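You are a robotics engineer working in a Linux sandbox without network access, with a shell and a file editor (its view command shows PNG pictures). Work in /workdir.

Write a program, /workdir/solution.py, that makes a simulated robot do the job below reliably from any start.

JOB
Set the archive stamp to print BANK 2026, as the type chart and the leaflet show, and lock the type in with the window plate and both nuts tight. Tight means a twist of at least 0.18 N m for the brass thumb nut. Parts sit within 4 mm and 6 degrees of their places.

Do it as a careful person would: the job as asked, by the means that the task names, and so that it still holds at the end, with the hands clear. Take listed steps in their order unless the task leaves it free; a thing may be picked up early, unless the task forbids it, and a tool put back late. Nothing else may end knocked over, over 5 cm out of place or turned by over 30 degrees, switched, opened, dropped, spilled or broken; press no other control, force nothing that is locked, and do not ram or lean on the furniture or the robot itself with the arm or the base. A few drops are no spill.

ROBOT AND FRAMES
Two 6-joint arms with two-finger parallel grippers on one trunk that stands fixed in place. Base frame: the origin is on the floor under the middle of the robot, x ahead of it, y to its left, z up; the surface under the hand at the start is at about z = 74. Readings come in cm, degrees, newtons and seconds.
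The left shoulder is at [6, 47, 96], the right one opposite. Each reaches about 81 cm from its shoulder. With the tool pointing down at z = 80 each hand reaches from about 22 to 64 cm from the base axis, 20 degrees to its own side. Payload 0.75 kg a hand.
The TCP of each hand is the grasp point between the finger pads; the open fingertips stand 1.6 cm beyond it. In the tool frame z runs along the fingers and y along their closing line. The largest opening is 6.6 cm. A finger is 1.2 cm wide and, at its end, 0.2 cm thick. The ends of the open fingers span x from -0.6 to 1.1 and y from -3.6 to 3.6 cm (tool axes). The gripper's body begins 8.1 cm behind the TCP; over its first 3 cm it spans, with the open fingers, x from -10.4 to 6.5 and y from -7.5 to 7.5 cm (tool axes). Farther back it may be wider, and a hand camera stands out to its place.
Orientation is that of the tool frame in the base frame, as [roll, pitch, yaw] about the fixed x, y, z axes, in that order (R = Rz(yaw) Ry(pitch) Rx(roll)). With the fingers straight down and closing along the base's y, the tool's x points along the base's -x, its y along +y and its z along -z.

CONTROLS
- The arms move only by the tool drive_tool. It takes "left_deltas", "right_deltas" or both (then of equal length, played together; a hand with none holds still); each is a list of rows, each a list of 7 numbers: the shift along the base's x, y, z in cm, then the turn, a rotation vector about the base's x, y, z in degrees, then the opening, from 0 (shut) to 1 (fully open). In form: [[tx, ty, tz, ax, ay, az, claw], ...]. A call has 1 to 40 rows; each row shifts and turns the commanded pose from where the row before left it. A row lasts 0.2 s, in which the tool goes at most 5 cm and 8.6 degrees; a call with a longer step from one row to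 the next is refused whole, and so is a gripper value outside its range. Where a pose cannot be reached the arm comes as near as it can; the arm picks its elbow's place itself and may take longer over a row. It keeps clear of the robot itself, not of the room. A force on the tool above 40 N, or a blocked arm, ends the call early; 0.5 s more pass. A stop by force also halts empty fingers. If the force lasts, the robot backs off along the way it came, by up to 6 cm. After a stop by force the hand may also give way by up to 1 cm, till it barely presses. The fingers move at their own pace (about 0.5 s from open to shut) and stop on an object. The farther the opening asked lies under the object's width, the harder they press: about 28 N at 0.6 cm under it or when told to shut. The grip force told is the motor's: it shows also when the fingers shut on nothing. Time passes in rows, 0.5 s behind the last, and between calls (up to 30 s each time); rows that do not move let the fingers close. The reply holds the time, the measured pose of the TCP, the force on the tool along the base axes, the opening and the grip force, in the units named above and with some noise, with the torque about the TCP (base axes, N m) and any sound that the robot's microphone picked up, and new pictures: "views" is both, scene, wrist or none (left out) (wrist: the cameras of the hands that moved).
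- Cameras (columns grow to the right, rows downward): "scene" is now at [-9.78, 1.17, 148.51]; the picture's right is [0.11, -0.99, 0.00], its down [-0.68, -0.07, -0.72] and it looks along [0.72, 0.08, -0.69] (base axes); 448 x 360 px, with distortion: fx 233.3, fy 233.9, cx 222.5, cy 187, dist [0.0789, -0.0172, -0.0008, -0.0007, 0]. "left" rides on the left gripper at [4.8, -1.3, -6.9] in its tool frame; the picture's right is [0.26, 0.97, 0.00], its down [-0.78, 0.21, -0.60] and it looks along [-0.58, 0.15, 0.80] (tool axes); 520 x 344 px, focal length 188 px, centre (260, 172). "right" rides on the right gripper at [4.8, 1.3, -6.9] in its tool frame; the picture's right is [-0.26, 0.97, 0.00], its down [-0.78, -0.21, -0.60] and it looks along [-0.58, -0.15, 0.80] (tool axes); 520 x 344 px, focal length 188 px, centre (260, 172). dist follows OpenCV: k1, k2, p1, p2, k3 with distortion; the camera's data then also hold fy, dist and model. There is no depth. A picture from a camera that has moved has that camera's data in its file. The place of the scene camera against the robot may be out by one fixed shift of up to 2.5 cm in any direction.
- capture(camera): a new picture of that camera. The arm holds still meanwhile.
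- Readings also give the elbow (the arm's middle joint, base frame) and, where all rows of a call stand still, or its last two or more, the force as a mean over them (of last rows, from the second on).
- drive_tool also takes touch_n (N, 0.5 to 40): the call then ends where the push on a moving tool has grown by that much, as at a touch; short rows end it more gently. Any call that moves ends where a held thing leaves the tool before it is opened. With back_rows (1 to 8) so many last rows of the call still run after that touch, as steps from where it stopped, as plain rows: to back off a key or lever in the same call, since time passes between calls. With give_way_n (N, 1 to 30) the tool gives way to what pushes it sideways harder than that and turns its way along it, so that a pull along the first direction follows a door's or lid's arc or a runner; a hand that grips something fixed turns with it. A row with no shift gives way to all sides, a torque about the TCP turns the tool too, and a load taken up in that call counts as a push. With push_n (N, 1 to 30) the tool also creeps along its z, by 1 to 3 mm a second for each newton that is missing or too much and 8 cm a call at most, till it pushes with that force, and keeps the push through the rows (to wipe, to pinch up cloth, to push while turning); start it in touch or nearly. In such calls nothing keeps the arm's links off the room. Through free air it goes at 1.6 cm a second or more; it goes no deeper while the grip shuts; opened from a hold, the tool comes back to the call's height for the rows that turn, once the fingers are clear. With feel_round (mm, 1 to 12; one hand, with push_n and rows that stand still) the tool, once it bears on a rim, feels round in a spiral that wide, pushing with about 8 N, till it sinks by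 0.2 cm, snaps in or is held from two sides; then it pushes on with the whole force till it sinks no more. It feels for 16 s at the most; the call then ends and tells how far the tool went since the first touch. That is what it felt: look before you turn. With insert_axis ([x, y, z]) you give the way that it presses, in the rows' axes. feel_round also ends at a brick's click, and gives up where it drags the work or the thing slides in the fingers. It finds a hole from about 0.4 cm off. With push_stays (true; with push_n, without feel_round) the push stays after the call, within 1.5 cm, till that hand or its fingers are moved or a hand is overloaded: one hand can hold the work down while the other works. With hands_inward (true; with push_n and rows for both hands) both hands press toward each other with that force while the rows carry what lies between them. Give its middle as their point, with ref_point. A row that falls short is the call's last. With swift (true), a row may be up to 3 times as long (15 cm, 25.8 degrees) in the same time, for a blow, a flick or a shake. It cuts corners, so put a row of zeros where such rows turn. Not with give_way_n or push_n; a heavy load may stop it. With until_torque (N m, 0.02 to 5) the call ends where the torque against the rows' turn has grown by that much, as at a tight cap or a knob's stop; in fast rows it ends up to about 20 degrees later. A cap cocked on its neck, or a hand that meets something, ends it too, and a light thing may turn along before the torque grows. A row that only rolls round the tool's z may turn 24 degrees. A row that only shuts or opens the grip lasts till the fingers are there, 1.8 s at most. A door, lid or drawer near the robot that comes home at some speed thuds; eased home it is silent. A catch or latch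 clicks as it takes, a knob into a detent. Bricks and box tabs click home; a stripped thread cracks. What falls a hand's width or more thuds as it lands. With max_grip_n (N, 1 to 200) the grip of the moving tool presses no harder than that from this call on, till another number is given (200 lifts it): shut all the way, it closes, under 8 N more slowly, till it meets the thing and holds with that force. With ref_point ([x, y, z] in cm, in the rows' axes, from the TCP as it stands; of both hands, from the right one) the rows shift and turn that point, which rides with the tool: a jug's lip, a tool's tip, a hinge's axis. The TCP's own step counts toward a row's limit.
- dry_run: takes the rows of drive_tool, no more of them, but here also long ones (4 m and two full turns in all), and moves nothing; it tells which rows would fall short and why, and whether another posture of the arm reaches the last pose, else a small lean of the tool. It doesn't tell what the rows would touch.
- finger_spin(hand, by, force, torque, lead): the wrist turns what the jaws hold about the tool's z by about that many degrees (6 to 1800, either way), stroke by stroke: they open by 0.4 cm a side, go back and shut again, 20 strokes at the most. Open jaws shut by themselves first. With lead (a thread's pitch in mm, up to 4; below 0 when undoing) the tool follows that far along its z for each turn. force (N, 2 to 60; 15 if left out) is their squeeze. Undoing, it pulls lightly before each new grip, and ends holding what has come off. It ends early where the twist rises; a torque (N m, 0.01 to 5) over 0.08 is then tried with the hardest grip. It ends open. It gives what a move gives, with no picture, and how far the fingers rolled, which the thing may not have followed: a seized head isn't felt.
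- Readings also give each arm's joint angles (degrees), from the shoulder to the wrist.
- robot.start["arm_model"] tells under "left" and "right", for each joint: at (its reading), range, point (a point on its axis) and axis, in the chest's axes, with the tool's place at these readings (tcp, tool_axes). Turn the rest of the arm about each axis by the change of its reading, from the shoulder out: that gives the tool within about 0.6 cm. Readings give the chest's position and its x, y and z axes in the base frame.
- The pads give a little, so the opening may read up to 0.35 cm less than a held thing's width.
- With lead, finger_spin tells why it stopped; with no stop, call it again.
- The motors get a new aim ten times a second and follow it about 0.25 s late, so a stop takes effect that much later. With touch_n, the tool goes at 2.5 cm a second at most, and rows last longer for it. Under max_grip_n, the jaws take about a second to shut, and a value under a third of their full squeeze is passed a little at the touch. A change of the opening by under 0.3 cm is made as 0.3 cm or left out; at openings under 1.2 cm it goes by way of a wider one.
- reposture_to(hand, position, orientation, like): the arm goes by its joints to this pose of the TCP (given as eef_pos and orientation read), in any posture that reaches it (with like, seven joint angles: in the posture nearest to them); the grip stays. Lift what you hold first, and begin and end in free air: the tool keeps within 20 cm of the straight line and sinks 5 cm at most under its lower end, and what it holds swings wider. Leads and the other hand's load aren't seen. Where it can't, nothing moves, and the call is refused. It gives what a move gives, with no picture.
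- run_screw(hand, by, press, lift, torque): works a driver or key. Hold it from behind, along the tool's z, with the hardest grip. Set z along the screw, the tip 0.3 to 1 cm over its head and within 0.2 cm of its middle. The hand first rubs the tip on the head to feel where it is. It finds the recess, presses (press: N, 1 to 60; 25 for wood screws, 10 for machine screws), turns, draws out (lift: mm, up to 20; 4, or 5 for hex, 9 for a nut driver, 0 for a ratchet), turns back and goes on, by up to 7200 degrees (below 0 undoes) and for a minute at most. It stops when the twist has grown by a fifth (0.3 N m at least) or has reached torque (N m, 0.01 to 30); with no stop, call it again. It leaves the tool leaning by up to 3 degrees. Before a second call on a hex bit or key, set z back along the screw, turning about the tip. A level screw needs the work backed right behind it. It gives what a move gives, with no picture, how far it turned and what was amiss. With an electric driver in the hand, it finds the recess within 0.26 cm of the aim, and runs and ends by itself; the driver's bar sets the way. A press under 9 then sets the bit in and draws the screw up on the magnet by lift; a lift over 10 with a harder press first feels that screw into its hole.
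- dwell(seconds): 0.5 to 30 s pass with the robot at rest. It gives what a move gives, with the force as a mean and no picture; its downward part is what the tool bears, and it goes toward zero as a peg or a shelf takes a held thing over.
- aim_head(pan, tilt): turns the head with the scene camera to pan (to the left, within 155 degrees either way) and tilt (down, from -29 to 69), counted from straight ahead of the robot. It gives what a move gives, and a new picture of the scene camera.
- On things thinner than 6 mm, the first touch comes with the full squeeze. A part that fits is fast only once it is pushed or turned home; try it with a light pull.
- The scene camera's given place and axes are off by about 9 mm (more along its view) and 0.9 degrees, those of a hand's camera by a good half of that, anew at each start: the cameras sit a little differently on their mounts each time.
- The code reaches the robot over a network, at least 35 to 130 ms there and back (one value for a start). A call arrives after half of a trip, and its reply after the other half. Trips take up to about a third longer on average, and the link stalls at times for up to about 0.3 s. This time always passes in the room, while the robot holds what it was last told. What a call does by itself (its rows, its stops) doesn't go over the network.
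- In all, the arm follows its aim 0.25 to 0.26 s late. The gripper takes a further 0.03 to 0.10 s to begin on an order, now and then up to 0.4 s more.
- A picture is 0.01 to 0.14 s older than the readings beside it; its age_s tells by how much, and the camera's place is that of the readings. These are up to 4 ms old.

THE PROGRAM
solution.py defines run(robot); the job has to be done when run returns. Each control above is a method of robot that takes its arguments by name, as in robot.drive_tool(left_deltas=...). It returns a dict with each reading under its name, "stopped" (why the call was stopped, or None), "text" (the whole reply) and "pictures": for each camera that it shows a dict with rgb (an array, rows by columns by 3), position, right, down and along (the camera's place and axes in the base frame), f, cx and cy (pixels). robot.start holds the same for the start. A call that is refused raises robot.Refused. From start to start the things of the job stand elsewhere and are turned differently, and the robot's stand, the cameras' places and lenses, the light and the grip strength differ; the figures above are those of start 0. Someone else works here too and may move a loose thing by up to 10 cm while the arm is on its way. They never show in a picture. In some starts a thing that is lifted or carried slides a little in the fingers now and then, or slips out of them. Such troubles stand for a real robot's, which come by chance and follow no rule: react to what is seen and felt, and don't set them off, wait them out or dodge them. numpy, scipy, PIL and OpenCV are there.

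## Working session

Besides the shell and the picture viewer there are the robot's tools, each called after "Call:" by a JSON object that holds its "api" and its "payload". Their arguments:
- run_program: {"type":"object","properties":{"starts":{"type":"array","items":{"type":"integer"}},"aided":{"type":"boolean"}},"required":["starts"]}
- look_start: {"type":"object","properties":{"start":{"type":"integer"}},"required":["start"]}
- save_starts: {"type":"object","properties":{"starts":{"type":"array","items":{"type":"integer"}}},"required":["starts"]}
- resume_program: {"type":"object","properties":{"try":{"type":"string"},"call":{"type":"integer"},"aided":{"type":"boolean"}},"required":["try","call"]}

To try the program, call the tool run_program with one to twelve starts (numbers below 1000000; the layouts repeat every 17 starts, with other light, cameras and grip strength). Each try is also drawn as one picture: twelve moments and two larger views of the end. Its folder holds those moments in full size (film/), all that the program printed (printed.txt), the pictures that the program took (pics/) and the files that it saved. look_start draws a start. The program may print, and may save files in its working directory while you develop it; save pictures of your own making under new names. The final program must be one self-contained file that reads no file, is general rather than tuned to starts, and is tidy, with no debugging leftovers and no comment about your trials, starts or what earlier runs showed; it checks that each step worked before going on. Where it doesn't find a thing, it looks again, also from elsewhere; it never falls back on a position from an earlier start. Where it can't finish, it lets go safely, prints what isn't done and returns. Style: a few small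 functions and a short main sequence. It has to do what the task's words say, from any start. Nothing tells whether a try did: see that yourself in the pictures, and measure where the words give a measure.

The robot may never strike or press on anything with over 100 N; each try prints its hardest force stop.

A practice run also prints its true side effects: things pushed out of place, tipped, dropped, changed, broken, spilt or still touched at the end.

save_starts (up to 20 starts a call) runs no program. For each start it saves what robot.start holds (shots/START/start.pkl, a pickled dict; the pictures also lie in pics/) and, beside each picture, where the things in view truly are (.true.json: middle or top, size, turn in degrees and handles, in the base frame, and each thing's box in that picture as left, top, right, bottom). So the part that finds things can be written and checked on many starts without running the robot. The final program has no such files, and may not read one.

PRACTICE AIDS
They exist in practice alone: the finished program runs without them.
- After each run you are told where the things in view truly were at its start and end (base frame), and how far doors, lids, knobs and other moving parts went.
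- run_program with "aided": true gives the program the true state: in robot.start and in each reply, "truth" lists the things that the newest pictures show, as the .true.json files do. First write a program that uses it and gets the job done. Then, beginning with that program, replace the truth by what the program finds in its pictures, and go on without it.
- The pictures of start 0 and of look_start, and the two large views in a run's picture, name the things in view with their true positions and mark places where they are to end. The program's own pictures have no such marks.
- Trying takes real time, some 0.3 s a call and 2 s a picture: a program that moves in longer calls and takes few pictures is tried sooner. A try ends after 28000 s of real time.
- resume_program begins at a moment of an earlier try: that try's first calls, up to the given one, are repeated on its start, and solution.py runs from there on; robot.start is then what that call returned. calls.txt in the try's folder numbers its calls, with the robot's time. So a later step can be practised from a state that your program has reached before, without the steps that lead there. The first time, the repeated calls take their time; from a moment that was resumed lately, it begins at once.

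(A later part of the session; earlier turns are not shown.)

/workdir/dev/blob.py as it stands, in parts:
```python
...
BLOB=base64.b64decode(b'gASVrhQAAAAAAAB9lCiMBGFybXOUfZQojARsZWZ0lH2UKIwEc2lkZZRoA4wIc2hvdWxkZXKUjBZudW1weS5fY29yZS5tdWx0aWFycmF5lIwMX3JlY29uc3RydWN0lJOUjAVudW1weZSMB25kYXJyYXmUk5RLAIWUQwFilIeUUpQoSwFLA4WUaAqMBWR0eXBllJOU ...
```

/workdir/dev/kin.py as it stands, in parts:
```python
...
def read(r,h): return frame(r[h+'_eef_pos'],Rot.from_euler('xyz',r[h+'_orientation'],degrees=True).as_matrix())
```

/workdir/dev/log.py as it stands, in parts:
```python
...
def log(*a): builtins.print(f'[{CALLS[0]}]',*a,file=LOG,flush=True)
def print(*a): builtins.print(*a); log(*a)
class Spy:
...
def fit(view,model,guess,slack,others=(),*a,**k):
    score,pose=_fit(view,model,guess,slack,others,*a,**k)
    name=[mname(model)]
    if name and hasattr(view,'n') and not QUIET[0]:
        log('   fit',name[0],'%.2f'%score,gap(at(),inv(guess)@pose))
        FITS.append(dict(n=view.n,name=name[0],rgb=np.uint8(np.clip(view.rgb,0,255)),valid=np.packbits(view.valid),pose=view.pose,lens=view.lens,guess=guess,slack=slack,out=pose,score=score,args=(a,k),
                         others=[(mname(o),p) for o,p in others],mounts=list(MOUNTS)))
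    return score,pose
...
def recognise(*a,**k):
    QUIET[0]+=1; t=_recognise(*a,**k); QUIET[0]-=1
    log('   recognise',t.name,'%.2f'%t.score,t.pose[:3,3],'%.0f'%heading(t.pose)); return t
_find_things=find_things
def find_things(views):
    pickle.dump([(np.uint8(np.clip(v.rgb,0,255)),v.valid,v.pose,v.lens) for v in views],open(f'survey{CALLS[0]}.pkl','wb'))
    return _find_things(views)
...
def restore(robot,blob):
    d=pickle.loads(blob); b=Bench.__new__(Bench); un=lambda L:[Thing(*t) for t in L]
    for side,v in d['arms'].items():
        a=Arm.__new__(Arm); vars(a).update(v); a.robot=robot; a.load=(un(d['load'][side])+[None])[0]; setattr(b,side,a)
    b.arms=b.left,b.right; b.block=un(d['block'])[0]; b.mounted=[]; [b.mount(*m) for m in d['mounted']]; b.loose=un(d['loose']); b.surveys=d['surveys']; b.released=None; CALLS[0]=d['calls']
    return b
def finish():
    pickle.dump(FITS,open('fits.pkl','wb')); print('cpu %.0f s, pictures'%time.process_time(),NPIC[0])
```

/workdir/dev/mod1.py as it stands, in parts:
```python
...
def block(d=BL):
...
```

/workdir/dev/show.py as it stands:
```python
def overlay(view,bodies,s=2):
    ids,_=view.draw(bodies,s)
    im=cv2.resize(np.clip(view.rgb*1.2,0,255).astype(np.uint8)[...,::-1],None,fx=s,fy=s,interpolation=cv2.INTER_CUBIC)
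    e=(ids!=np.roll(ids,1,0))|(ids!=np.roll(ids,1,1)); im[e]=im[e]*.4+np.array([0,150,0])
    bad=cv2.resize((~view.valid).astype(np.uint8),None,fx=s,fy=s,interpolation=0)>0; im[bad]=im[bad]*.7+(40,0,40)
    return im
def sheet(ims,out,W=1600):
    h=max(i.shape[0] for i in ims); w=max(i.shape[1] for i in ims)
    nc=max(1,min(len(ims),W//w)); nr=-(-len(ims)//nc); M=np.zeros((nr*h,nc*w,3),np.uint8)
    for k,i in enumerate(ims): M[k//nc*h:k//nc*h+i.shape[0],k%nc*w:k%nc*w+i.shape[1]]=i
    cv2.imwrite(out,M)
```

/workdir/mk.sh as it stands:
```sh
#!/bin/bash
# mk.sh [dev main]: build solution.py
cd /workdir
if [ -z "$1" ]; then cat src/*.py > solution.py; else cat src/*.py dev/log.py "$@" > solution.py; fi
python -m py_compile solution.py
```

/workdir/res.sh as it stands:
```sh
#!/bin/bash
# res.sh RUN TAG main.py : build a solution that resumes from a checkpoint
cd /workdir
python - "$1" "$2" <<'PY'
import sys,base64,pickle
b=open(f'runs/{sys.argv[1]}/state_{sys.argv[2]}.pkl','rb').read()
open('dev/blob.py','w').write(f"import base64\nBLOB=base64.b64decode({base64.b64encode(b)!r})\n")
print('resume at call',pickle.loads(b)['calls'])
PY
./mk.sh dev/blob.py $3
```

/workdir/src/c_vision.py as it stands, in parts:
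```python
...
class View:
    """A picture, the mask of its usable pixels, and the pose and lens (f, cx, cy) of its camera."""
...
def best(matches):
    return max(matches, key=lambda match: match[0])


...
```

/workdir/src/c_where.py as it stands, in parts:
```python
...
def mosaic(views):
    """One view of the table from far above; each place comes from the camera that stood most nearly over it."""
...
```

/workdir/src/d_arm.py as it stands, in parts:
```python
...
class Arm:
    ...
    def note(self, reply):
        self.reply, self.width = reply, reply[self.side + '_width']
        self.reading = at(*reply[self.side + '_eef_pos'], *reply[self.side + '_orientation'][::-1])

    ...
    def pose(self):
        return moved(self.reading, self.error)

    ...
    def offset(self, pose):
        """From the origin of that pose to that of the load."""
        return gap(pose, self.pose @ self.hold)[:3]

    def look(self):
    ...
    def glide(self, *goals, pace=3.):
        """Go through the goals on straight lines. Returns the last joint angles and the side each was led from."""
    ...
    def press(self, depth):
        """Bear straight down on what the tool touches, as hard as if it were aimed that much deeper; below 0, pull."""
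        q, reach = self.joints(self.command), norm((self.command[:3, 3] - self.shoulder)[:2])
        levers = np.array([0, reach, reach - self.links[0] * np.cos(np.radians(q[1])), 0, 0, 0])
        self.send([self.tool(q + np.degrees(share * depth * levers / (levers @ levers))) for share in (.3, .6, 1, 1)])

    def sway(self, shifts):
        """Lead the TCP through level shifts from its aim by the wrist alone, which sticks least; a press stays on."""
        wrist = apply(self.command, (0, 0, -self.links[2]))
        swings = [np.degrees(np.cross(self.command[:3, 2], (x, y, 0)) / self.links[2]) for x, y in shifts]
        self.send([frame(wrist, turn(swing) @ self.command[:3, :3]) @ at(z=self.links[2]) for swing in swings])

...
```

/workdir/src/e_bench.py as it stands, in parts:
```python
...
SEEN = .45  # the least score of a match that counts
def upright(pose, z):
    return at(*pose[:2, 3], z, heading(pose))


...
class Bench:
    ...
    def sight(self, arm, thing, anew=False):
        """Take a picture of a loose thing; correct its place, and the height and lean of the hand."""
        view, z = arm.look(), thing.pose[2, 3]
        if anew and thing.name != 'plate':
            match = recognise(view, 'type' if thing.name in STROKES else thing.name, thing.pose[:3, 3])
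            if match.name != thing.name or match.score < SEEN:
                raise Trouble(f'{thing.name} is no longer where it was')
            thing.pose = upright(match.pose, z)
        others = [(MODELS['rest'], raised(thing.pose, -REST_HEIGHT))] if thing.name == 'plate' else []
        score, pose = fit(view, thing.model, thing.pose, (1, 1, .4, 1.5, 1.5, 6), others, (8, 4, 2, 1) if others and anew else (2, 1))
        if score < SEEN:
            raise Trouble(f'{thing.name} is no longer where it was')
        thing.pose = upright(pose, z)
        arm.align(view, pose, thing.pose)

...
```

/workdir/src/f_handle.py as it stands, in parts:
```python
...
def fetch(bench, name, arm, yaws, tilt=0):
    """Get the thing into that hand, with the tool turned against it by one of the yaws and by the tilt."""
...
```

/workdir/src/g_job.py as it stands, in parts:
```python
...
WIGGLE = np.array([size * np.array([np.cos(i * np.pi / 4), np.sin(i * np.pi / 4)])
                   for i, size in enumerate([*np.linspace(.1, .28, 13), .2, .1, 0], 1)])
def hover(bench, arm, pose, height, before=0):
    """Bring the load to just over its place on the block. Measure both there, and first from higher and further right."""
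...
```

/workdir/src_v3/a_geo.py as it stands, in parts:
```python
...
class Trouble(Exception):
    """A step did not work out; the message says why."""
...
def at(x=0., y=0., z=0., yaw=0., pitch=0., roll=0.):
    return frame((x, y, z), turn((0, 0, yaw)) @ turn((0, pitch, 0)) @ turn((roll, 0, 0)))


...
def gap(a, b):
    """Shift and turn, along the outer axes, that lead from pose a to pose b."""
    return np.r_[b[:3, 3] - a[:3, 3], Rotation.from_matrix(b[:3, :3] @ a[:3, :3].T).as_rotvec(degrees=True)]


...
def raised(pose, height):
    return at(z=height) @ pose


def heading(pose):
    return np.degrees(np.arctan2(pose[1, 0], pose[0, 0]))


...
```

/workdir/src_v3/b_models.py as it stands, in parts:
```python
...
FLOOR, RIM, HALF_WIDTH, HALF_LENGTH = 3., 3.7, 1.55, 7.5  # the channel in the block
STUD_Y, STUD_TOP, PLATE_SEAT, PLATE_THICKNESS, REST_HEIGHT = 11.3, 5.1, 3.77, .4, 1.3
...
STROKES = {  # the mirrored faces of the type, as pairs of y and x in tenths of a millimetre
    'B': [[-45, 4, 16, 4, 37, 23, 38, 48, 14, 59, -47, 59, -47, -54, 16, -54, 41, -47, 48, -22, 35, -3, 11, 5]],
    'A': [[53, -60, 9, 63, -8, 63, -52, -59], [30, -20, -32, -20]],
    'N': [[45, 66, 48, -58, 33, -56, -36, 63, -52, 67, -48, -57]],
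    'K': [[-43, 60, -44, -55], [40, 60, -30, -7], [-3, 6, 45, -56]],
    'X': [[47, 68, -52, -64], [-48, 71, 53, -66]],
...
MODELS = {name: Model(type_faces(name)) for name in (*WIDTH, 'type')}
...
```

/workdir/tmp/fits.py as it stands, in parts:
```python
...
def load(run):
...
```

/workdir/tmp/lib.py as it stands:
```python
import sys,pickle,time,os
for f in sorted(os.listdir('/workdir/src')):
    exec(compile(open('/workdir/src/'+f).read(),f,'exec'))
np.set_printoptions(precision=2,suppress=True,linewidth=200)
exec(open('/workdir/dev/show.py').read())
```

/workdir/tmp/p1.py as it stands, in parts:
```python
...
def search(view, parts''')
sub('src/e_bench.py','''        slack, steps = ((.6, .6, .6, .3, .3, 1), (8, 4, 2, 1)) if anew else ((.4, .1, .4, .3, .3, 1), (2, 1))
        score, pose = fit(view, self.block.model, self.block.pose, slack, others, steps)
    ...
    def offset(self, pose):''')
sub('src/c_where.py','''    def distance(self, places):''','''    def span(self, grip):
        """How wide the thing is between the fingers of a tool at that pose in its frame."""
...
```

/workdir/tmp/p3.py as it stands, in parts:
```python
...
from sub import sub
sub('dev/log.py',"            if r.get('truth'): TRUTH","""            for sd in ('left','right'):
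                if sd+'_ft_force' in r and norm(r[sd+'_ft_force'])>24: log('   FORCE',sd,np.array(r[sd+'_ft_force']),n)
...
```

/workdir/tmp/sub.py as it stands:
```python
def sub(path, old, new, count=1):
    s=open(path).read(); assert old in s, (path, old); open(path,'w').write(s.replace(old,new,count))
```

View /workdir/tmp/a.png

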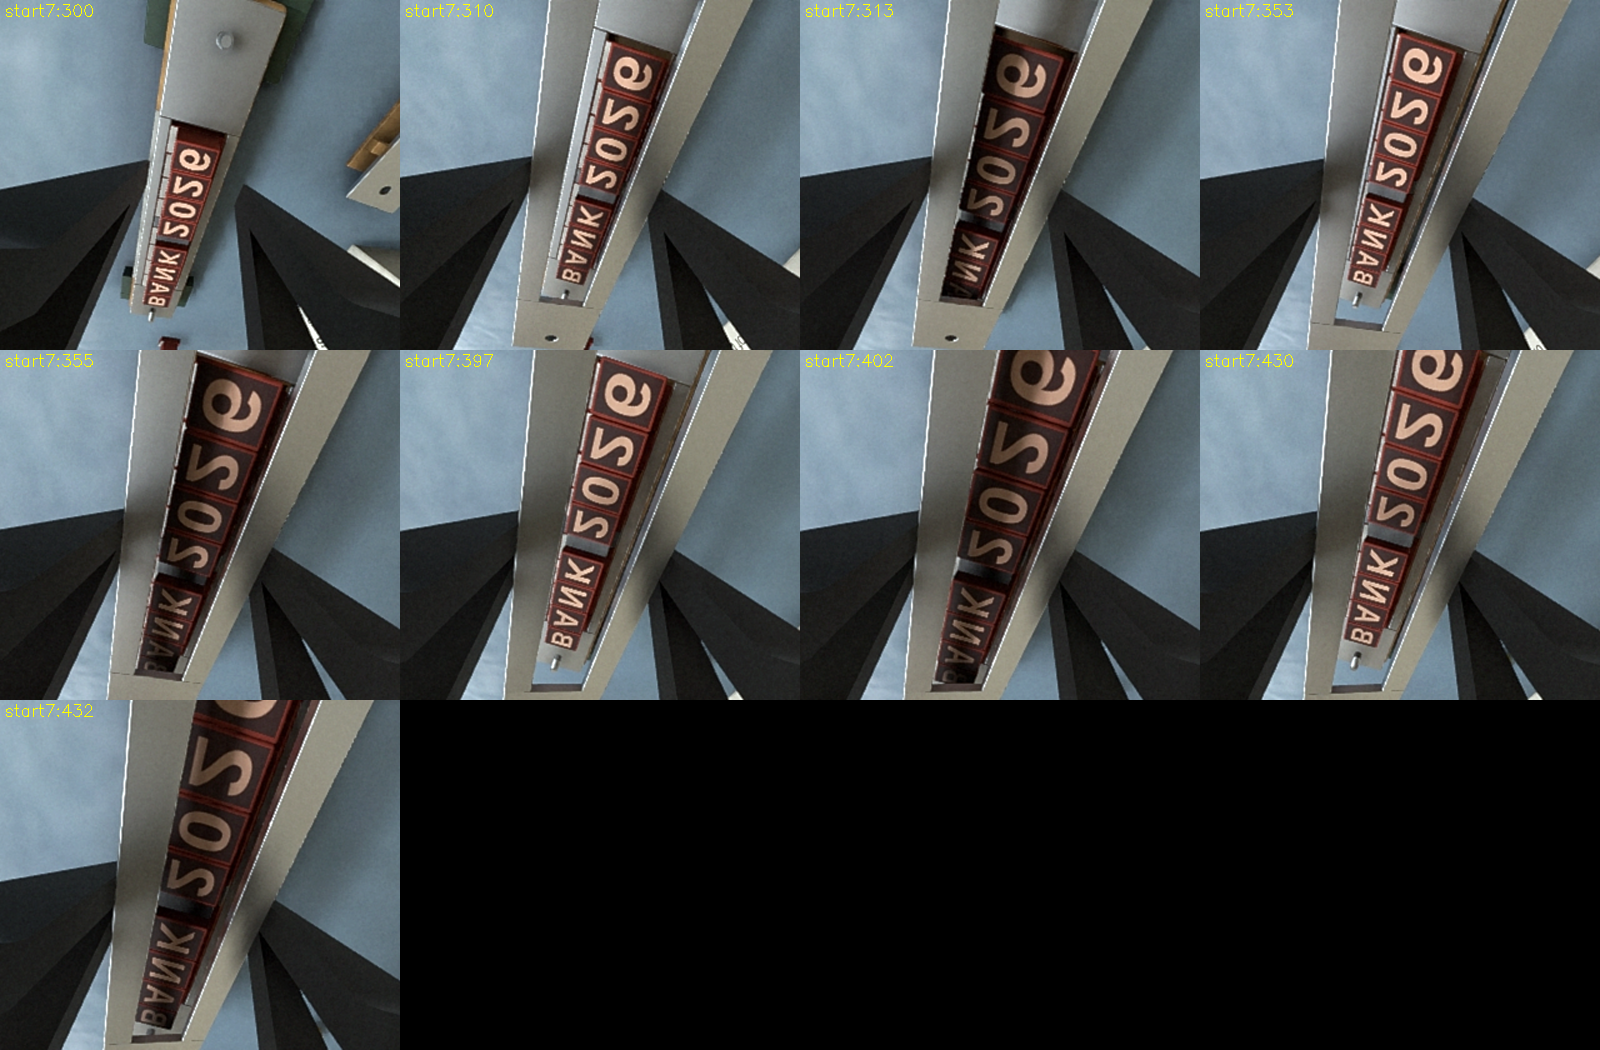

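```bash
cd /workdir && cat tmp/fits.py | head -40; cat tmp/fz.py; for r in runs/04[0-3]_* runs/03[0-9]_*; do if grep -q "  plate \[" $r/dev.txt 2>/dev/null; then echo == $r; grep "fit plate\|  plate \[\|wiggled\|SET plate" $r/dev.txt | cut -c1-100 | head -16; fi; done | tail -120
```

```text
exec(open('/workdir/tmp/lib.py').read())
BM={}
def load(run):
    F=pickle.load(open(f'runs/{run}/fits.pkl','rb'))
    for f in F:
        f['view']=View(np.float32(f['rgb']),np.unpackbits(f['valid'])[:344*520].reshape(344,520)>0,f['pose'],f['lens'])
        key=tuple((n,p.tobytes()) for n,p in f.get('mounts',[]))
        if key not in BM: BM[key]=Model(block_faces()+sum([placed(MODELS[n].faces,p) for n,p in f.get('mounts',[])],[]))
        get=lambda n: BM[key] if n=='block' else MODELS[n]
        f['model']=get(f['name']); f['oth']=[(get(n),p) for n,p in f['others']]
    return F
if __name__=='__main__' and len(sys.argv)>2:
    F=load(sys.argv[1]); ims=[]
    for n in sys.argv[2:]:
        f=[f for f in F if f['n']==int(n)][-1]
        ims.append(overlay(f['view'],[(f['model'],f['out'])]+f['oth'],2)[:480,120:920])
    sheet(ims,'tmp/a.png')
exec(open('tmp/fits.py').read().split('if __name__')[0])
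# RUN:n,n -> zoom on the last fitted thing: raw and overlay
ims=[]
for a in sys.argv[1:]:
    run,ns=a.split(':'); F=load(run)
    for n in ns.split(','):
        fs=[f for f in F if f['n']==int(n) and f['name']!='block']; b=max(fs,key=lambda f:f['score']); v=b['view']
        c=v.pixel(apply(b['out'],(0,0,1))); u0,v0=np.clip(c-50,0,(420,244)).astype(int)
        raw=cv2.resize(np.clip(v.rgb*1.4,0,255).astype(np.uint8)[...,::-1],None,fx=4,fy=4,interpolation=cv2.INTER_CUBIC)
        s=np.s_[v0*4:v0*4+400,u0*4:u0*4+400]
        r=raw[s].copy(); cv2.putText(r,f'{run[4:]}:{n} {b["name"]} {b["score"]:.2f}',(4,16),0,.55,(0,255,255),1)
        ims+= [r,overlay(v,[(b['model'],b['out'])],4)[s]]
sheet(ims,'tmp/a.png')
== runs/040_start10
[373]    fit plate 0.64 [0.36 0.35 0.11 -0.20 -1.66 0.44]
[375]    fit plate 0.79 [0.14 -0.01 -0.21 -0.86 0.60 0.09]
[383]    fit plate 0.78 [-0.00 0.11 -0.08 2.01 -0.27 0.01]
[385]    fit plate 0.81 [0.00 0.05 0.00 0.08 -0.05 -0.02]
[387]   plate [0.30 -0.55 1.38 9.00 -1.50] [0.55 -0.21 1.77 -2.01 8.99 0.46]
[390]   plate [-0.30 -0.01 1.28] [-0.14 0.05 1.42 -0.26 -0.19 0.23]
[392]   plate [-0.05 0.09 0.40] [0.08 -0.07 1.25 -0.25 -0.29 0.04]
[394]   plate [-0.05 0.34 0.40] [0.09 0.03 1.24 -0.44 -0.51 0.04]
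[396]   plate [-0.05 -0.16 0.40] [0.14 -0.12 1.22 -0.15 -0.28 0.14]
[398]   plate [-0.05 0.59 0.40] [-0.05 0.48 0.51 -0.28 0.01 0.32]
[399]   plate [0.00 0.59 0.00] [-0.02 0.48 0.20 -0.36 -0.10 0.03]
[401]   wiggled [-0.02 0.53 -0.09]
[402]   plate [0.00 0.59 0.00] [-0.04 0.52 -0.10 -0.07 -0.08 0.23]
[404]   wiggled [-0.05 0.58 -0.07]
[408]    fit plate 0.67 [0.06 0.14 -0.11 0.07 -0.07 0.26]
[408]    fit plate 0.67 [0.08 0.05 -0.07 0.98 -0.07 -0.05]
== runs/041_start11
[369]    fit plate 0.68 [0.38 0.10 0.11 0.89 -1.94 1.31]
[371]    fit plate 0.79 [0.09 -0.05 -0.18 -0.82 2.04 -0.19]
[377]    fit plate 0.81 [-0.00 0.05 0.06 -0.04 0.23 -0.35]
[380]    fit plate 0.80 [0.00 0.03 0.01 -0.05 -0.13 0.01]
[382]   plate [0.30 -0.55 1.38 9.00 -1.50] [0.67 -0.25 1.76 -1.57 8.60 0.26]
[385]   plate [-0.30 -0.05 1.28] [0.02 -0.10 1.98 -0.82 -0.59 0.15]
[387]   plate [-0.05 0.05 1.00] [0.12 -0.14 1.99 -0.82 -0.58 0.25]
[394]    fit plate 0.14 [-0.12 -0.08 0.35 2.54 -0.21 -0.19]
[397]    fit plate 0.41 [-0.16 -0.29 0.23 1.68 -0.08 -0.20]
[400]    fit plate 0.42 [-0.16 -0.17 0.17 1.55 -0.04 -0.22]
[403]    fit plate 0.48 [-0.16 -0.07 0.20 1.93 -0.09 0.12]
[406]    fit plate 0.22 [-0.12 0.44 0.16 3.72 -0.03 0.62]
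== runs/041_start5
[304]    fit plate 0.81 [0.07 0.15 0.23 -0.46 -0.20 0.37]
[306]    fit plate 0.80 [0.06 0.03 -0.17 -0.30 1.33 -0.19]
[311]    fit plate 0.77 [-0.01 0.12 -0.37 4.73 -0.03 -0.35]
[313]    fit plate 0.86 [0.00 0.00 0.00 0.10 0.03 -0.02]
[315]   plate [0.30 -0.55 1.38 9.00 -1.50] [0.54 -0.27 1.76 -1.86 8.78 0.27]
[318]   plate [-0.30 -0.07 1.28] [-0.17 -0.10 1.57 -0.22 -0.19 0.10]
[320]   plate [-0.05 0.03 1.00] [-0.03 -0.09 1.45 -0.42 -0.20 -0.21]
[322]   wiggled [-0.01 -0.09 1.38]
[324]   plate [-0.05 0.03 1.00] [-0.05 -0.07 1.37 -0.23 -0.09 0.09]
[326]   wiggled [-0.04 -0.11 1.26]
[328]   plate [-0.05 0.28 1.00] [-0.01 0.24 1.19 -0.32 -0.09 -0.02]
[330]   wiggled [-0.25 0.43 0.32]
[331]   plate [-0.25 0.43 0.02] [-0.20 0.44 -0.03 -0.12 -0.09 -0.01]
[333]   wiggled [-0.26 0.44 -0.10]
[334]   plate [-0.26 0.44 0.00] [-0.23 0.40 0.02 -0.22 0.01 -0.02]
[336]   wiggled [-0.18 0.47 -0.04]
== runs/043_start11
[301]    fit plate 0.67 [0.34 0.38 0.07 0.84 -2.23 1.28]
[303]    fit plate 0.78 [0.15 -0.02 -0.12 -0.96 0.79 -0.22]
[310]    fit plate 0.77 [0.01 0.03 0.09 -0.05 0.09 0.04]
[312]    fit plate 0.80 [0.00 0.02 0.01 -0.03 0.08 0.01]
[313]   plate [0.35 0.30 1.38 9.00 -1.50] [0.50 0.19 1.72 -2.01 9.02 0.35]
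[314]   plate [0.30 -0.55 1.50 9.00 -1.50] [0.58 -0.26 1.73 -1.91 8.82 0.55]
[315]   plate [0.30 -0.17 1.50 9.00] [0.54 -0.22 1.68 -0.80 8.53 0.28]
[316]   plate [-0.50 -0.17 1.50 9.00] [0.00 -0.25 1.71 -0.81 8.53 0.48]
[317]   plate [-0.35 -0.07 1.25] [-0.12 -0.28 1.49 -0.60 -0.27 0.42]
[318]   plate [-0.10 0.03 0.95] [-0.11 -0.27 1.48 -0.60 -0.37 0.42]
[319]   plate [-0.10 0.28 1.30] [-0.10 -0.14 1.50 -0.51 -0.17 0.22]
[320]   plate [-0.05 0.28 0.95] [-0.04 -0.11 1.49 -0.61 -0.47 0.23]
[322]   wiggled [-0.25 0.23 0.25]
[323]   plate [-0.25 0.23 0.00] [-0.16 0.12 -0.01 -0.41 0.03 0.31]
[325]   wiggled [-0.26 0.16 -0.08]
[326]   plate [-0.26 0.16 0.00] [-0.18 0.09 -0.04 -0.21 -0.07 0.20]
== runs/043_start4
[305]    fit plate 0.82 [-0.07 0.06 -0.09 -1.16 -0.33 -1.22]
[307]    fit plate 0.80 [0.08 0.06 -0.07 -0.24 -1.46 0.31]
[312]    fit plate 0.82 [0.01 0.01 0.01 -0.00 0.41 0.20]
[315]    fit plate 0.82 [0.00 0.06 0.01 -0.05 0.30 0.01]
[316]   plate [0.35 0.30 1.38 9.00 -1.50] [0.36 0.42 1.80 -1.46 9.02 0.12]
[317]   plate [0.30 -0.55 1.58 9.00 -1.50] [0.31 -0.29 1.73 -1.17 9.22 0.25]
[318]   plate [0.30 -0.20 1.58 9.00] [0.29 -0.26 1.68 -0.45 8.82 0.02]
[319]   plate [-0.50 -0.20 1.58 9.00] [-0.31 -0.03 1.47 0.03 8.81 0.27]
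[320]   plate [-0.35 -0.10 1.33] [-0.27 0.11 1.19 0.39 0.11 0.40]
[321]   plate [-0.10 0.00 1.03] [-0.15 -0.11 1.19 0.09 -0.18 -0.11]
[322]   plate [-0.10 0.25 1.38] [-0.22 0.27 1.23 0.19 0.12 0.09]
[323]   plate [-0.05 0.25 1.03] [-0.16 0.20 0.96 -0.01 0.02 0.09]
[325]   wiggled [-0.14 0.28 0.34]
[326]   plate [-0.14 0.28 0.04] [-0.20 0.41 -0.16 0.09 0.21 0.29]
[328]   wiggled [-0.27 0.49 -0.26]
[329]   plate [-0.27 0.49 0.00] [-0.31 0.49 -0.12 -0.01 0.11 0.29]
== runs/043_start7
[302]    fit plate 0.70 [0.31 2.31 -0.09 0.63 -2.38 1.00]
[304]    fit plate 0.77 [0.05 0.03 -0.03 -0.23 0.67 -0.21]
[310]    fit plate 0.79 [-0.01 0.17 0.08 -0.81 0.06 -0.19]
[313]    fit plate 0.77 [-0.00 0.17 0.01 0.00 0.05 -0.02]
[314]   plate [0.35 0.30 1.38 9.00 -1.50] [0.50 0.35 1.75 -1.23 8.95 0.06]
[315]   plate [0.30 -0.55 1.53 9.00 -1.50] [0.48 -0.43 1.75 -1.15 8.85 0.37]
[316]   plate [0.30 -0.32 1.53 9.00] [0.48 -0.44 1.70 -0.04 8.59 0.02]
[317]   plate [-0.50 -0.32 1.53 9.00] [-0.06 -0.21 1.73 0.14 8.18 0.02]
[318]   plate [-0.35 -0.22 1.28] [-0.06 -0.24 1.66 -0.16 -0.41 0.01]
[319]   plate [-0.10 -0.12 0.98] [-0.04 -0.23 1.63 -0.26 -0.51 0.01]
[320]   plate [-0.10 0.13 1.33] [-0.03 -0.20 1.63 -0.16 -0.41 -0.09]
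[321]   plate [-0.05 0.13 0.98] [-0.03 -0.20 1.64 -0.26 -0.41 -0.09]
[323]   wiggled [0.03 0.01 1.38]
[324]   plate [-0.10 0.13 1.33] [-0.05 0.10 1.42 0.06 -0.02 -0.09]
[325]   plate [-0.05 0.13 0.98] [0.01 0.06 1.38 -0.06 -0.32 -0.09]
[327]   wiggled [0.02 0.06 1.26]
== runs/043_start8
[318]    fit plate 0.47 [-0.88 -0.24 0.79 3.24 0.77 -0.64]
[320]    fit plate 0.75 [0.12 0.12 -1.05 -4.23 -0.38 -0.76]
[325]    fit plate 0.82 [0.00 0.02 0.05 0.13 -0.23 0.62]
[327]    fit plate 0.81 [-0.00 0.15 0.02 -0.15 -0.25 -0.03]
[328]   plate [0.35 0.30 1.38 9.00 -1.50] [0.57 0.25 1.80 -2.28 8.40 0.13]
[329]   plate [0.30 -0.55 1.58 9.00 -1.50] [0.58 -0.21 1.84 -2.02 8.90 0.35]
[330]   plate [0.30 -0.13 1.58 9.00] [0.52 -0.12 1.71 -0.81 8.76 0.37]
[331]   plate [-0.50 -0.13 1.58 9.00] [-0.07 -0.07 1.56 -0.71 8.66 0.48]
[332]   plate [-0.35 -0.03 1.33] [-0.13 0.00 1.38 -0.32 -0.02 0.32]
[333]   plate [-0.10 0.07 1.03] [-0.08 -0.06 1.30 -0.30 -0.21 0.12]
[334]   plate [-0.10 0.32 1.38] [-0.14 0.32 1.38 -0.02 0.09 0.22]
[335]   plate [-0.05 0.32 1.03] [0.04 0.26 1.22 -0.31 -0.22 0.22]
[337]   wiggled [-0.13 0.55 0.24]
[338]   plate [-0.13 0.55 0.00] [-0.09 0.54 0.01 -0.22 -0.02 0.32]
[340]   wiggled [-0.11 0.59 0.06]
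[341]   plate [-0.11 0.59 0.00] [-0.11 0.59 0.05 -0.31 -0.12 0.32]
```

```bash
cd /workdir && f=$(ls shots/*/pics/*left*.true.json shots/*/*left*.true.json 2>/dev/null | head -1); head -c 900 $f; echo; cat tmp/lib.py | head -40
cat > dev/r18.py <<'EOF'
def tr(arm,name='window'):
    r=arm.robot.capture(camera=arm.side)
    n=[t for t in r['truth'] if t['name'].startswith(name)]
    b=[t for t in r['truth'] if t['name'].startswith('stamp')]
    if b: TRUTH['b']=np.array(b[0]['centre']); TRUTH['by']=b[0]['yaw']
    s='T %s t%s y%s'%(n and np.array(n[0]['centre'])-TRUTH['b']-(0,0,1.4),n and n[0]['tilt'],n and n[0]['yaw'])+' b%s'%TRUTH['b']
    return s
def run(robot):
    robot=Spy(robot)
    np.set_printoptions(formatter={'float':lambda v:('%.2f'%v).replace('0.','.')})
    try:
        bench=restore(robot,BLOB)
        for a in bench.arms: a.note(robot.start)
        arm, top = bench.left, FLOOR + 2.55 - PLATE_SEAT
        def plate(x, y, z, pitch=0, roll=0):
            return bench.block.pose @ at(x - 1.1, y + HALF_LENGTH, PLATE_SEAT + z, 0, pitch, roll) @ at(1.1, -HALF_LENGTH)
        def show(tag): print(tag, gap(plate(0,0,0), arm.pose @ arm.hold), tr(arm))
        def lead(*way):
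            arm.glide(plate(*way) @ inv(arm.hold), pace=.5)
            show(np.array(way[:3]))
            return way[:3] + arm.offset(plate(*way))
        fetch(bench, 'plate', arm, [-90])
        print(inv(arm.hold)[:3,3])
        hover(bench, arm, plate(.35, .3, top, 9, -1.5), .7)
        print(inv(arm.hold)[:3,3])
        show('hover')
        lead(.35, 1., top + .7, 9, -1.5)
        touch = lead(.35, 1., top - .4, 9, -1.5)[2]
        for y in (.6,.3,0,-.3,-.6): hook=lead(.3, y, touch - .2, 9, -1.5)[1]
        for way in ((.3, hook + .1, touch - .2, 9), (-.5, hook + .1, touch - .2, 9), (-.35, hook + .2, touch - .45),(-.1, hook + .3, touch - .75)):
            lead(*way)
        for y in (.55,.8):
            lead(-.1, hook + y, touch - .4); lead(-.05, hook + y, touch - .75)
            arm.press(.8); arm.sway(WIGGLE*1.5); show('wig')
    except Exception: print(traceback.format_exc())
    finish()
EOF
./res.sh 043_start7 9 dev/r18.py
```

```text
{"time_s": 0.0, "things": [{"name": "letter b type", "centre": [50.2, 38.0, 75.3], "size": [1.8, 3.0, 2.6], "yaw": -105.0, "tilt": 0, "foot_top_z": [74.0, 76.6], "box": [265, 137, 282, 157]}, {"name": "letter a type", "centre": [35.6, -12.0, 75.3], "size": [1.9, 3.0, 2.6], "yaw": -72.0, "tilt": 0, "foot_top_z": [74.0, 76.6]}, {"name": "letter n type", "centre": [33.3, 39.6, 75.3], "size": [1.9, 3.0, 2.6], "yaw": -97.0, "tilt": 0, "foot_top_z": [74.0, 76.6], "box": [312, 32, 339, 62]}, {"name": "letter k type", "centre": [38.4, -25.5, 75.3], "size": [1.8, 3.0, 2.6], "yaw": -108.0, "tilt": 0, "foot_top_z": [74.0, 76.6]}, {"name": "type spacer", "centre": [44.0, 31.1, 75.0], "size": [1.0, 3.0, 2.0], "yaw": -105.0, "tilt": 0, "foot_top_z": [74.0, 76.0], "box": [240, 93, 254, 113]}, {"name": "figure two type", "centre": [41.5, -15.4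, 75.3], "size": [1.6, 3.0, 2.6], "yaw": -112.0, "tilt": 0, "
import sys,pickle,time,os
for f in sorted(os.listdir('/workdir/src')):
    exec(compile(open('/workdir/src/'+f).read(),f,'exec'))
np.set_printoptions(precision=2,suppress=True,linewidth=200)
exec(open('/workdir/dev/show.py').read())
resume at call 300
```

Call:
{"api": "run_program", "payload": {"starts": []}}

```text
refused: 1 to 12 whole numbers below 1000000
```

Call:
{"api": "resume_program", "payload": {"try": "043_start7", "call": 300, "aided": true}}

```text
start 7: the program ran to its end; ended at 578 s after 51 calls; force stops 0; side effects: stamp frame is still touched; picture: runs/049_start7/film.png
truly, at the start (base frame, cm): letter b type middle [39.1, 40.7, 75.3], turned -72.0 degrees; letter a type middle [42.2, -10.6, 75.3], turned -83.0 degrees; letter n type middle [32.8, 29.9, 75.3], turned -63.0 degrees; letter k type middle [49.2, -26.7, 75.3], turned -117.0 degrees; type spacer middle [38.5, 30.4, 75.0], turned -59.0 degrees; figure two type middle [34.1, -16.9, 75.3], turned -113.0 degrees; figure nought type middle [53.3, 23.2, 75.3], turned -76.0 degrees; figure two type middle [52.2, 34.4, 75.3], turned -66.0 degrees; figure six type middle [50.0, -10.0, 75.3], turned -100.0 degrees; window plate middle [60.7, 27.0, 75.5], turned -96.0 degrees; brass thumb nut middle [57.6, -1.7, 74.5], turned 114.0 degrees; brass thumb nut middle [56.7, -23.9, 74.5], turned 71.0 degrees; figure five type middle [43.0, 36.5, 75.3], turned -86.0 degrees; stamp block middle [45.0, 10.0, 76.6], turned -90.0 degrees; letter x type middle [49.0, -16.5, 75.3], turned -97.0 degrees; plate rest middle [60.7, 27.0, 74.6], turned -96.0 degrees
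truly, at the end (base frame, cm): letter a type middle [45.0, 5.2, 78.3], turned -90.0 degrees; letter n type middle [44.9, 7.1, 78.3], turned -90.0 degrees; letter k type middle [44.9, 9.0, 78.3], turned -90.0 degrees; type spacer middle [44.9, 10.4, 78.0], turned -90.0 degrees; figure two type middle [44.9, 14.8, 78.3], turned -90.0 degrees; figure nought type middle [44.9, 13.3, 78.3], turned -90.0 degrees; figure two type middle [44.9, 11.7, 78.3], turned -90.0 degrees; figure six type middle [44.9, 16.4, 78.3], turned -90.0 degrees; window plate middle [44.8, 13.2, 79.6], turned -90.0 degrees; brass thumb nut middle [57.6, -1.7, 74.5], turned 114.0 degrees; brass thumb nut middle [56.7, -23.9, 74.5], turned 71.0 degrees; stamp block middle [44.9, 9.9, 76.6], turned -90.0 degrees; plate rest middle [60.6, 27.0, 74.6], turned -96.0 degrees; figure five type middle [43.0, 36.5, 75.3], turned -86.0 degrees; letter x type middle [49.0, -16.5, 75.3], turned -97.0 degrees; type chart middle [71.6, -6.4, 83.5], turned -85.0 degrees
[.00 2.34 1.20]
[-.00 1.94 1.11]
hover [.30 .49 2.40 -1.02 8.73 .03] T [.30 3.40 2.30] t10 y-90.0 b[44.90 9.90 76.60]
[.35 1.00 2.48] [.40 .86 2.48 -.85 9.24 -.01] T [.30 3.90 2.40] t11 y-90.0 b[44.90 9.90 76.60]
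[.35 1.00 1.38] [.45 .88 1.72 -1.14 9.46 -.03] T [.30 3.90 1.60] t11 y-90.0 b[44.90 9.90 76.60]
[.30 .60 1.50] [.45 .86 1.68 -.96 9.15 .08] T [.30 3.90 1.70] t11 y-89.0 b[44.90 9.90 76.60]
[.30 .30 1.50] [.43 .30 1.74 -1.08 8.85 .28] T [.30 3.30 1.70] t11 y-89.0 b[44.90 9.90 76.60]
[.30 .00 1.50] [.45 -.00 1.75 -1.18 8.76 .17] T [.30 3.00 1.70] t11 y-89.0 b[44.90 9.90 76.60]
[.30 -.30 1.50] [.54 -.26 1.74 -1.29 8.66 .27] T [.40 2.80 1.70] t11 y-89.0 b[44.90 9.90 76.60]
[.30 -.60 1.50] [.49 -.57 1.74 -1.19 8.66 .27] T [.40 2.50 1.70] t11 y-89.0 b[44.90 9.90 76.60]
[.30 -.46 1.50] [.46 -.61 1.71 -.18 8.71 .12] T [.30 2.40 1.70] t11 y-89.0 b[44.90 9.90 76.60]
[-.50 -.46 1.50] [-.06 -.46 1.76 .20 8.29 .24] T [-.20 2.60 1.80] t10 y-89.0 b[44.90 9.90 76.60]
[-.35 -.36 1.25] [-.11 -.48 1.69 -.18 .00 .08] T [-.20 2.60 1.60] t3 y-89.0 b[44.90 9.90 76.60]
[-.10 -.26 .95] [-.07 -.47 1.67 -.39 -.19 .18] T [-.20 2.60 1.60] t2 y-89.0 b[44.90 9.90 76.60]
[-.10 -.01 1.30] [-.06 -.46 1.67 -.39 -.19 .18] T [-.20 2.60 1.60] t2 y-89.0 b[44.90 9.90 76.60]
[-.05 -.01 .95] [-.01 -.45 1.65 -.49 -.28 .18] T [-.10 2.60 1.60] t2 y-89.0 b[44.90 9.90 76.60]
wig [-.01 -.11 1.28 -.48 .11 -.12] T [-.10 3.00 1.60] t2 y-89.0 b[44.90 9.90 76.60]
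[-.10 .24 1.30] [.05 .09 1.44 -.49 -.09 -.12] T [.00 3.20 1.70] t2 y-89.0 b[44.90 9.90 76.60]
[-.05 .24 .95] [.03 .16 1.26 -.20 -.20 -.13] T [-.10 3.30 1.60] t2 y-89.0 b[44.90 9.90 76.60]
wig [.02 .16 1.20 -.29 .00 -.22] T [-.10 3.30 1.60] t2 y-90.0 b[44.90 9.90 76.60]
cpu 5 s, pictures 4
```

```bash
cd /workdir && cat dev/show.py | head -40; cat > tmp/sv.py <<'EOF'
exec(open('tmp/fits.py').read().split('if __name__')[0])
import glob
run=sys.argv[1]
V=[View(np.float32(r),v,p,l) for r,v,p,l in pickle.load(open(sorted(glob.glob(f'runs/{run}/survey*.pkl'),key=lambda s:int(s.split('survey')[1][:-4]))[0],'rb'))]
top=mosaic(V)
T=find_things(V)
for t in T[:2]: print(t.name,t.score,t.pose[:3,3],heading(t.pose))
F=load(run)
ims=[overlay(top,[t.body for t in T[:2]],2)]
for n in sys.argv[2:]:
    f=[f for f in F if f['n']==int(n)][-1]
    ims.append(overlay(f['view'],[(f['model'],f['out'])]+f['oth'],2))
sheet(ims,'tmp/a.png')
EOF
python tmp/sv.py 043_start7 302 304
```

```text
def overlay(view,bodies,s=2):
    ids,_=view.draw(bodies,s)
    im=cv2.resize(np.clip(view.rgb*1.2,0,255).astype(np.uint8)[...,::-1],None,fx=s,fy=s,interpolation=cv2.INTER_CUBIC)
    e=(ids!=np.roll(ids,1,0))|(ids!=np.roll(ids,1,1)); im[e]=im[e]*.4+np.array([0,150,0])
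    bad=cv2.resize((~view.valid).astype(np.uint8),None,fx=s,fy=s,interpolation=0)>0; im[bad]=im[bad]*.7+(40,0,40)
    return im
def sheet(ims,out,W=1600):
    h=max(i.shape[0] for i in ims); w=max(i.shape[1] for i in ims)
    nc=max(1,min(len(ims),W//w)); nr=-(-len(ims)//nc); M=np.zeros((nr*h,nc*w,3),np.uint8)
    for k,i in enumerate(ims): M[k//nc*h:k//nc*h+i.shape[0],k%nc*w:k%nc*w+i.shape[1]]=i
    cv2.imwrite(out,M)
block 0.5024980902671814 [45.33 10.33 74.  ] 0.0
plate 0.4294825494289398 [60.33 21.67 75.3 ] -9.0
```

View /workdir/tmp/a.png

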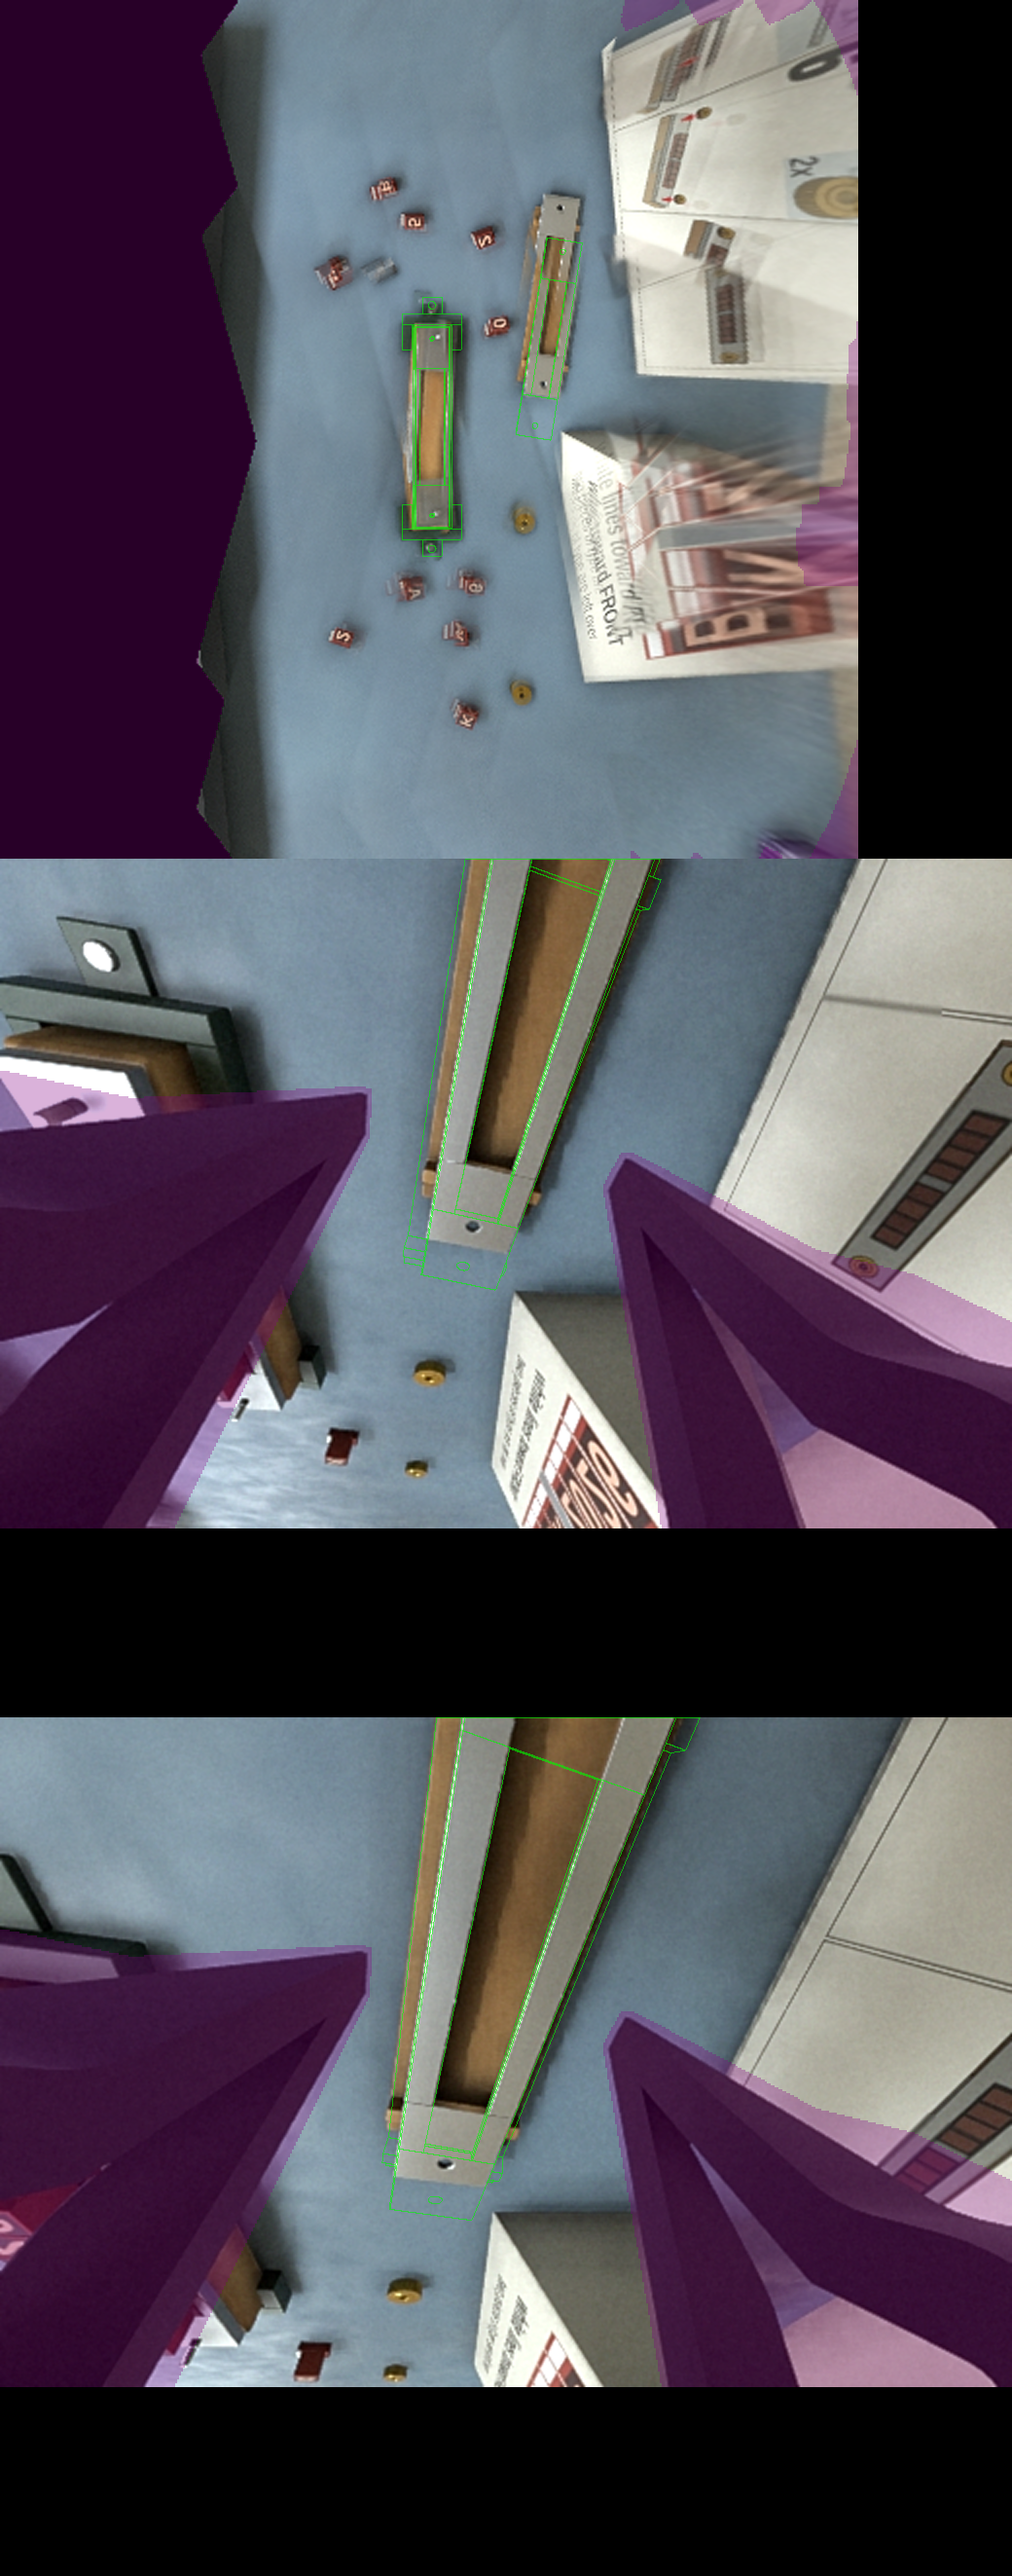

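```bash
cd /workdir && cat > tmp/pl.py <<'EOF'
exec(open('tmp/fits.py').read().split('if __name__')[0])
import glob
for run in sys.argv[1:]:
    F=[f for f in load(run) if f['name']=='plate']
    f=F[0]; t=time.time()
    # first pass settles x,z,angles; then slide
    s0,p0=fit(f['view'],f['model'],f['guess'],(1,1,.4,1.5,1.5,6),f['oth'],(8,4,2,1))
    out=[]
    for y in np.arange(-7,7.1,1.):
        g=p0@at(y=y)
        s,p=fit(f['view'],f['model'],g,(.3,1,.3,1,1,2),[(MODELS['rest'],raised(g,-REST_HEIGHT))],(4,2))
        out.append((s,(inv(p0)@p)[1,3]))
    print(run,'%.2f'%s0,' '.join('%.1f:%.0f'%(y,s*100) for s,y in out),'t%.1f'%(time.time()-t))
EOF
python tmp/pl.py 043_start7 043_start4 043_start8 043_start11 041_start5 041_start11 040_start10
```

```text
043_start7 0.69 -6.6:43 -5.2:53 -4.0:60 -3.3:67 -2.3:73 -1.9:75 0.0:78 2.5:81 3.3:84 3.6:84 3.9:83 3.6:84 4.6:76 5.6:76 6.6:73 t1.2
043_start4 0.82 -6.2:53 -5.3:57 -4.9:59 -3.2:63 -2.1:70 -1.1:75 -0.4:80 0.0:85 0.7:78 1.7:70 2.7:70 4.0:66 5.0:64 5.9:63 6.9:62 t1.0
043_start8 0.45 -6.6:35 -5.9:36 -5.3:42 -4.0:45 -2.9:48 -1.6:53 -0.6:64 -0.1:78 0.5:59 1.8:48 3.1:44 4.3:41 5.1:39 5.8:36 6.9:32 t1.2
043_start11 0.67 -6.1:57 -5.3:60 -4.9:63 -3.3:67 -2.2:74 -1.0:81 -0.6:83 -0.0:86 0.4:82 1.7:74 2.3:74 3.4:71 4.4:68 5.2:66 6.4:65 t1.0
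041_start5 0.81 -6.3:54 -5.3:57 -4.8:60 -3.4:64 -2.2:71 -1.3:75 -0.5:80 0.0:85 0.7:78 1.6:71 2.5:70 3.9:68 4.8:66 5.4:63 6.8:63 t1.1
041_start11 0.68 -6.0:57 -5.3:61 -4.9:65 -3.4:67 -2.2:73 -0.8:81 -0.6:83 -0.1:87 0.3:83 1.7:74 2.4:74 3.5:71 4.4:68 5.3:65 6.9:65 t1.1
040_start10 0.64 -6.2:53 -5.3:57 -4.8:60 -3.2:65 -2.1:72 -0.9:79 -0.2:82 -0.0:85 0.5:80 1.7:73 2.5:72 3.9:67 4.5:66 5.9:64 6.6:63 t0.9
```

```bash
cd /workdir && python - <<'EOF'
exec(open('tmp/sub.py').read())
sub('src/e_bench.py','''        view, z = arm.look(), thing.pose[2, 3]
        if anew and thing.name != 'plate':
            match = recognise(view, 'type' if thing.name in STROKES else thing.name, thing.pose[:3, 3])
            if match.name != thing.name or match.score < SEEN:
                raise Trouble(f'{thing.name} is no longer where it was')
            thing.pose = upright(match.pose, z)
        others = [(MODELS['rest'], raised(thing.pose, -REST_HEIGHT))] if thing.name == 'plate' else []
        score, pose = fit(view, thing.model, thing.pose, (1, 1, .4, 1.5, 1.5, 6), others, (8, 4, 2, 1) if others and anew else (2, 1))
''','''        view, z, others = arm.look(), thing.pose[2, 3], []
        if thing.name == 'plate':
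            thing.pose = upright(find_plate(view, thing.pose), z)
            others = [rest_under(thing.pose)]
        elif anew:
            match = recognise(view, 'type' if thing.name in STROKES else thing.name, thing.pose[:3, 3])
            if match.name != thing.name or match.score < SEEN:
                raise Trouble(f'{thing.name} is no longer where it was')
            thing.pose = upright(match.pose, z)
        score, pose = fit(view, thing.model, thing.pose, (1, 1, .4, 1.5, 1.5, 6), others)
''')
sub('src/c_where.py','''def find_things(views):''','''def rest_under(plate):
    return MODELS['rest'], raised(plate, -REST_HEIGHT)


def find_plate(view, guess):
    """The pose of the plate on its rest. Its long rails match anywhere along their length, so try them all along."""
    def match(pose, steps):
        return fit(view, MODELS['plate'], pose, (1, 1, .3, 1, 1, 6), [rest_under(pose)], steps)

    _, rails = match(guess, (8, 4, 2))
    return best(match(rails @ at(y=y), (4, 2)) for y in range(-8, 9))[1]


def find_things(views):''')
sub('dev/log.py','''_find_things=find_things''','''_find_plate=find_plate
def find_plate(v,g):
    QUIET[0]+=1; p=_find_plate(v,g); QUIET[0]-=1
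    log('   find_plate',gap(at(),inv(g)@p)); return p
_find_things=find_things''')
EOF
./res.sh 043_start7 9 dev/r18.py
```

```text
resume at call 300
```

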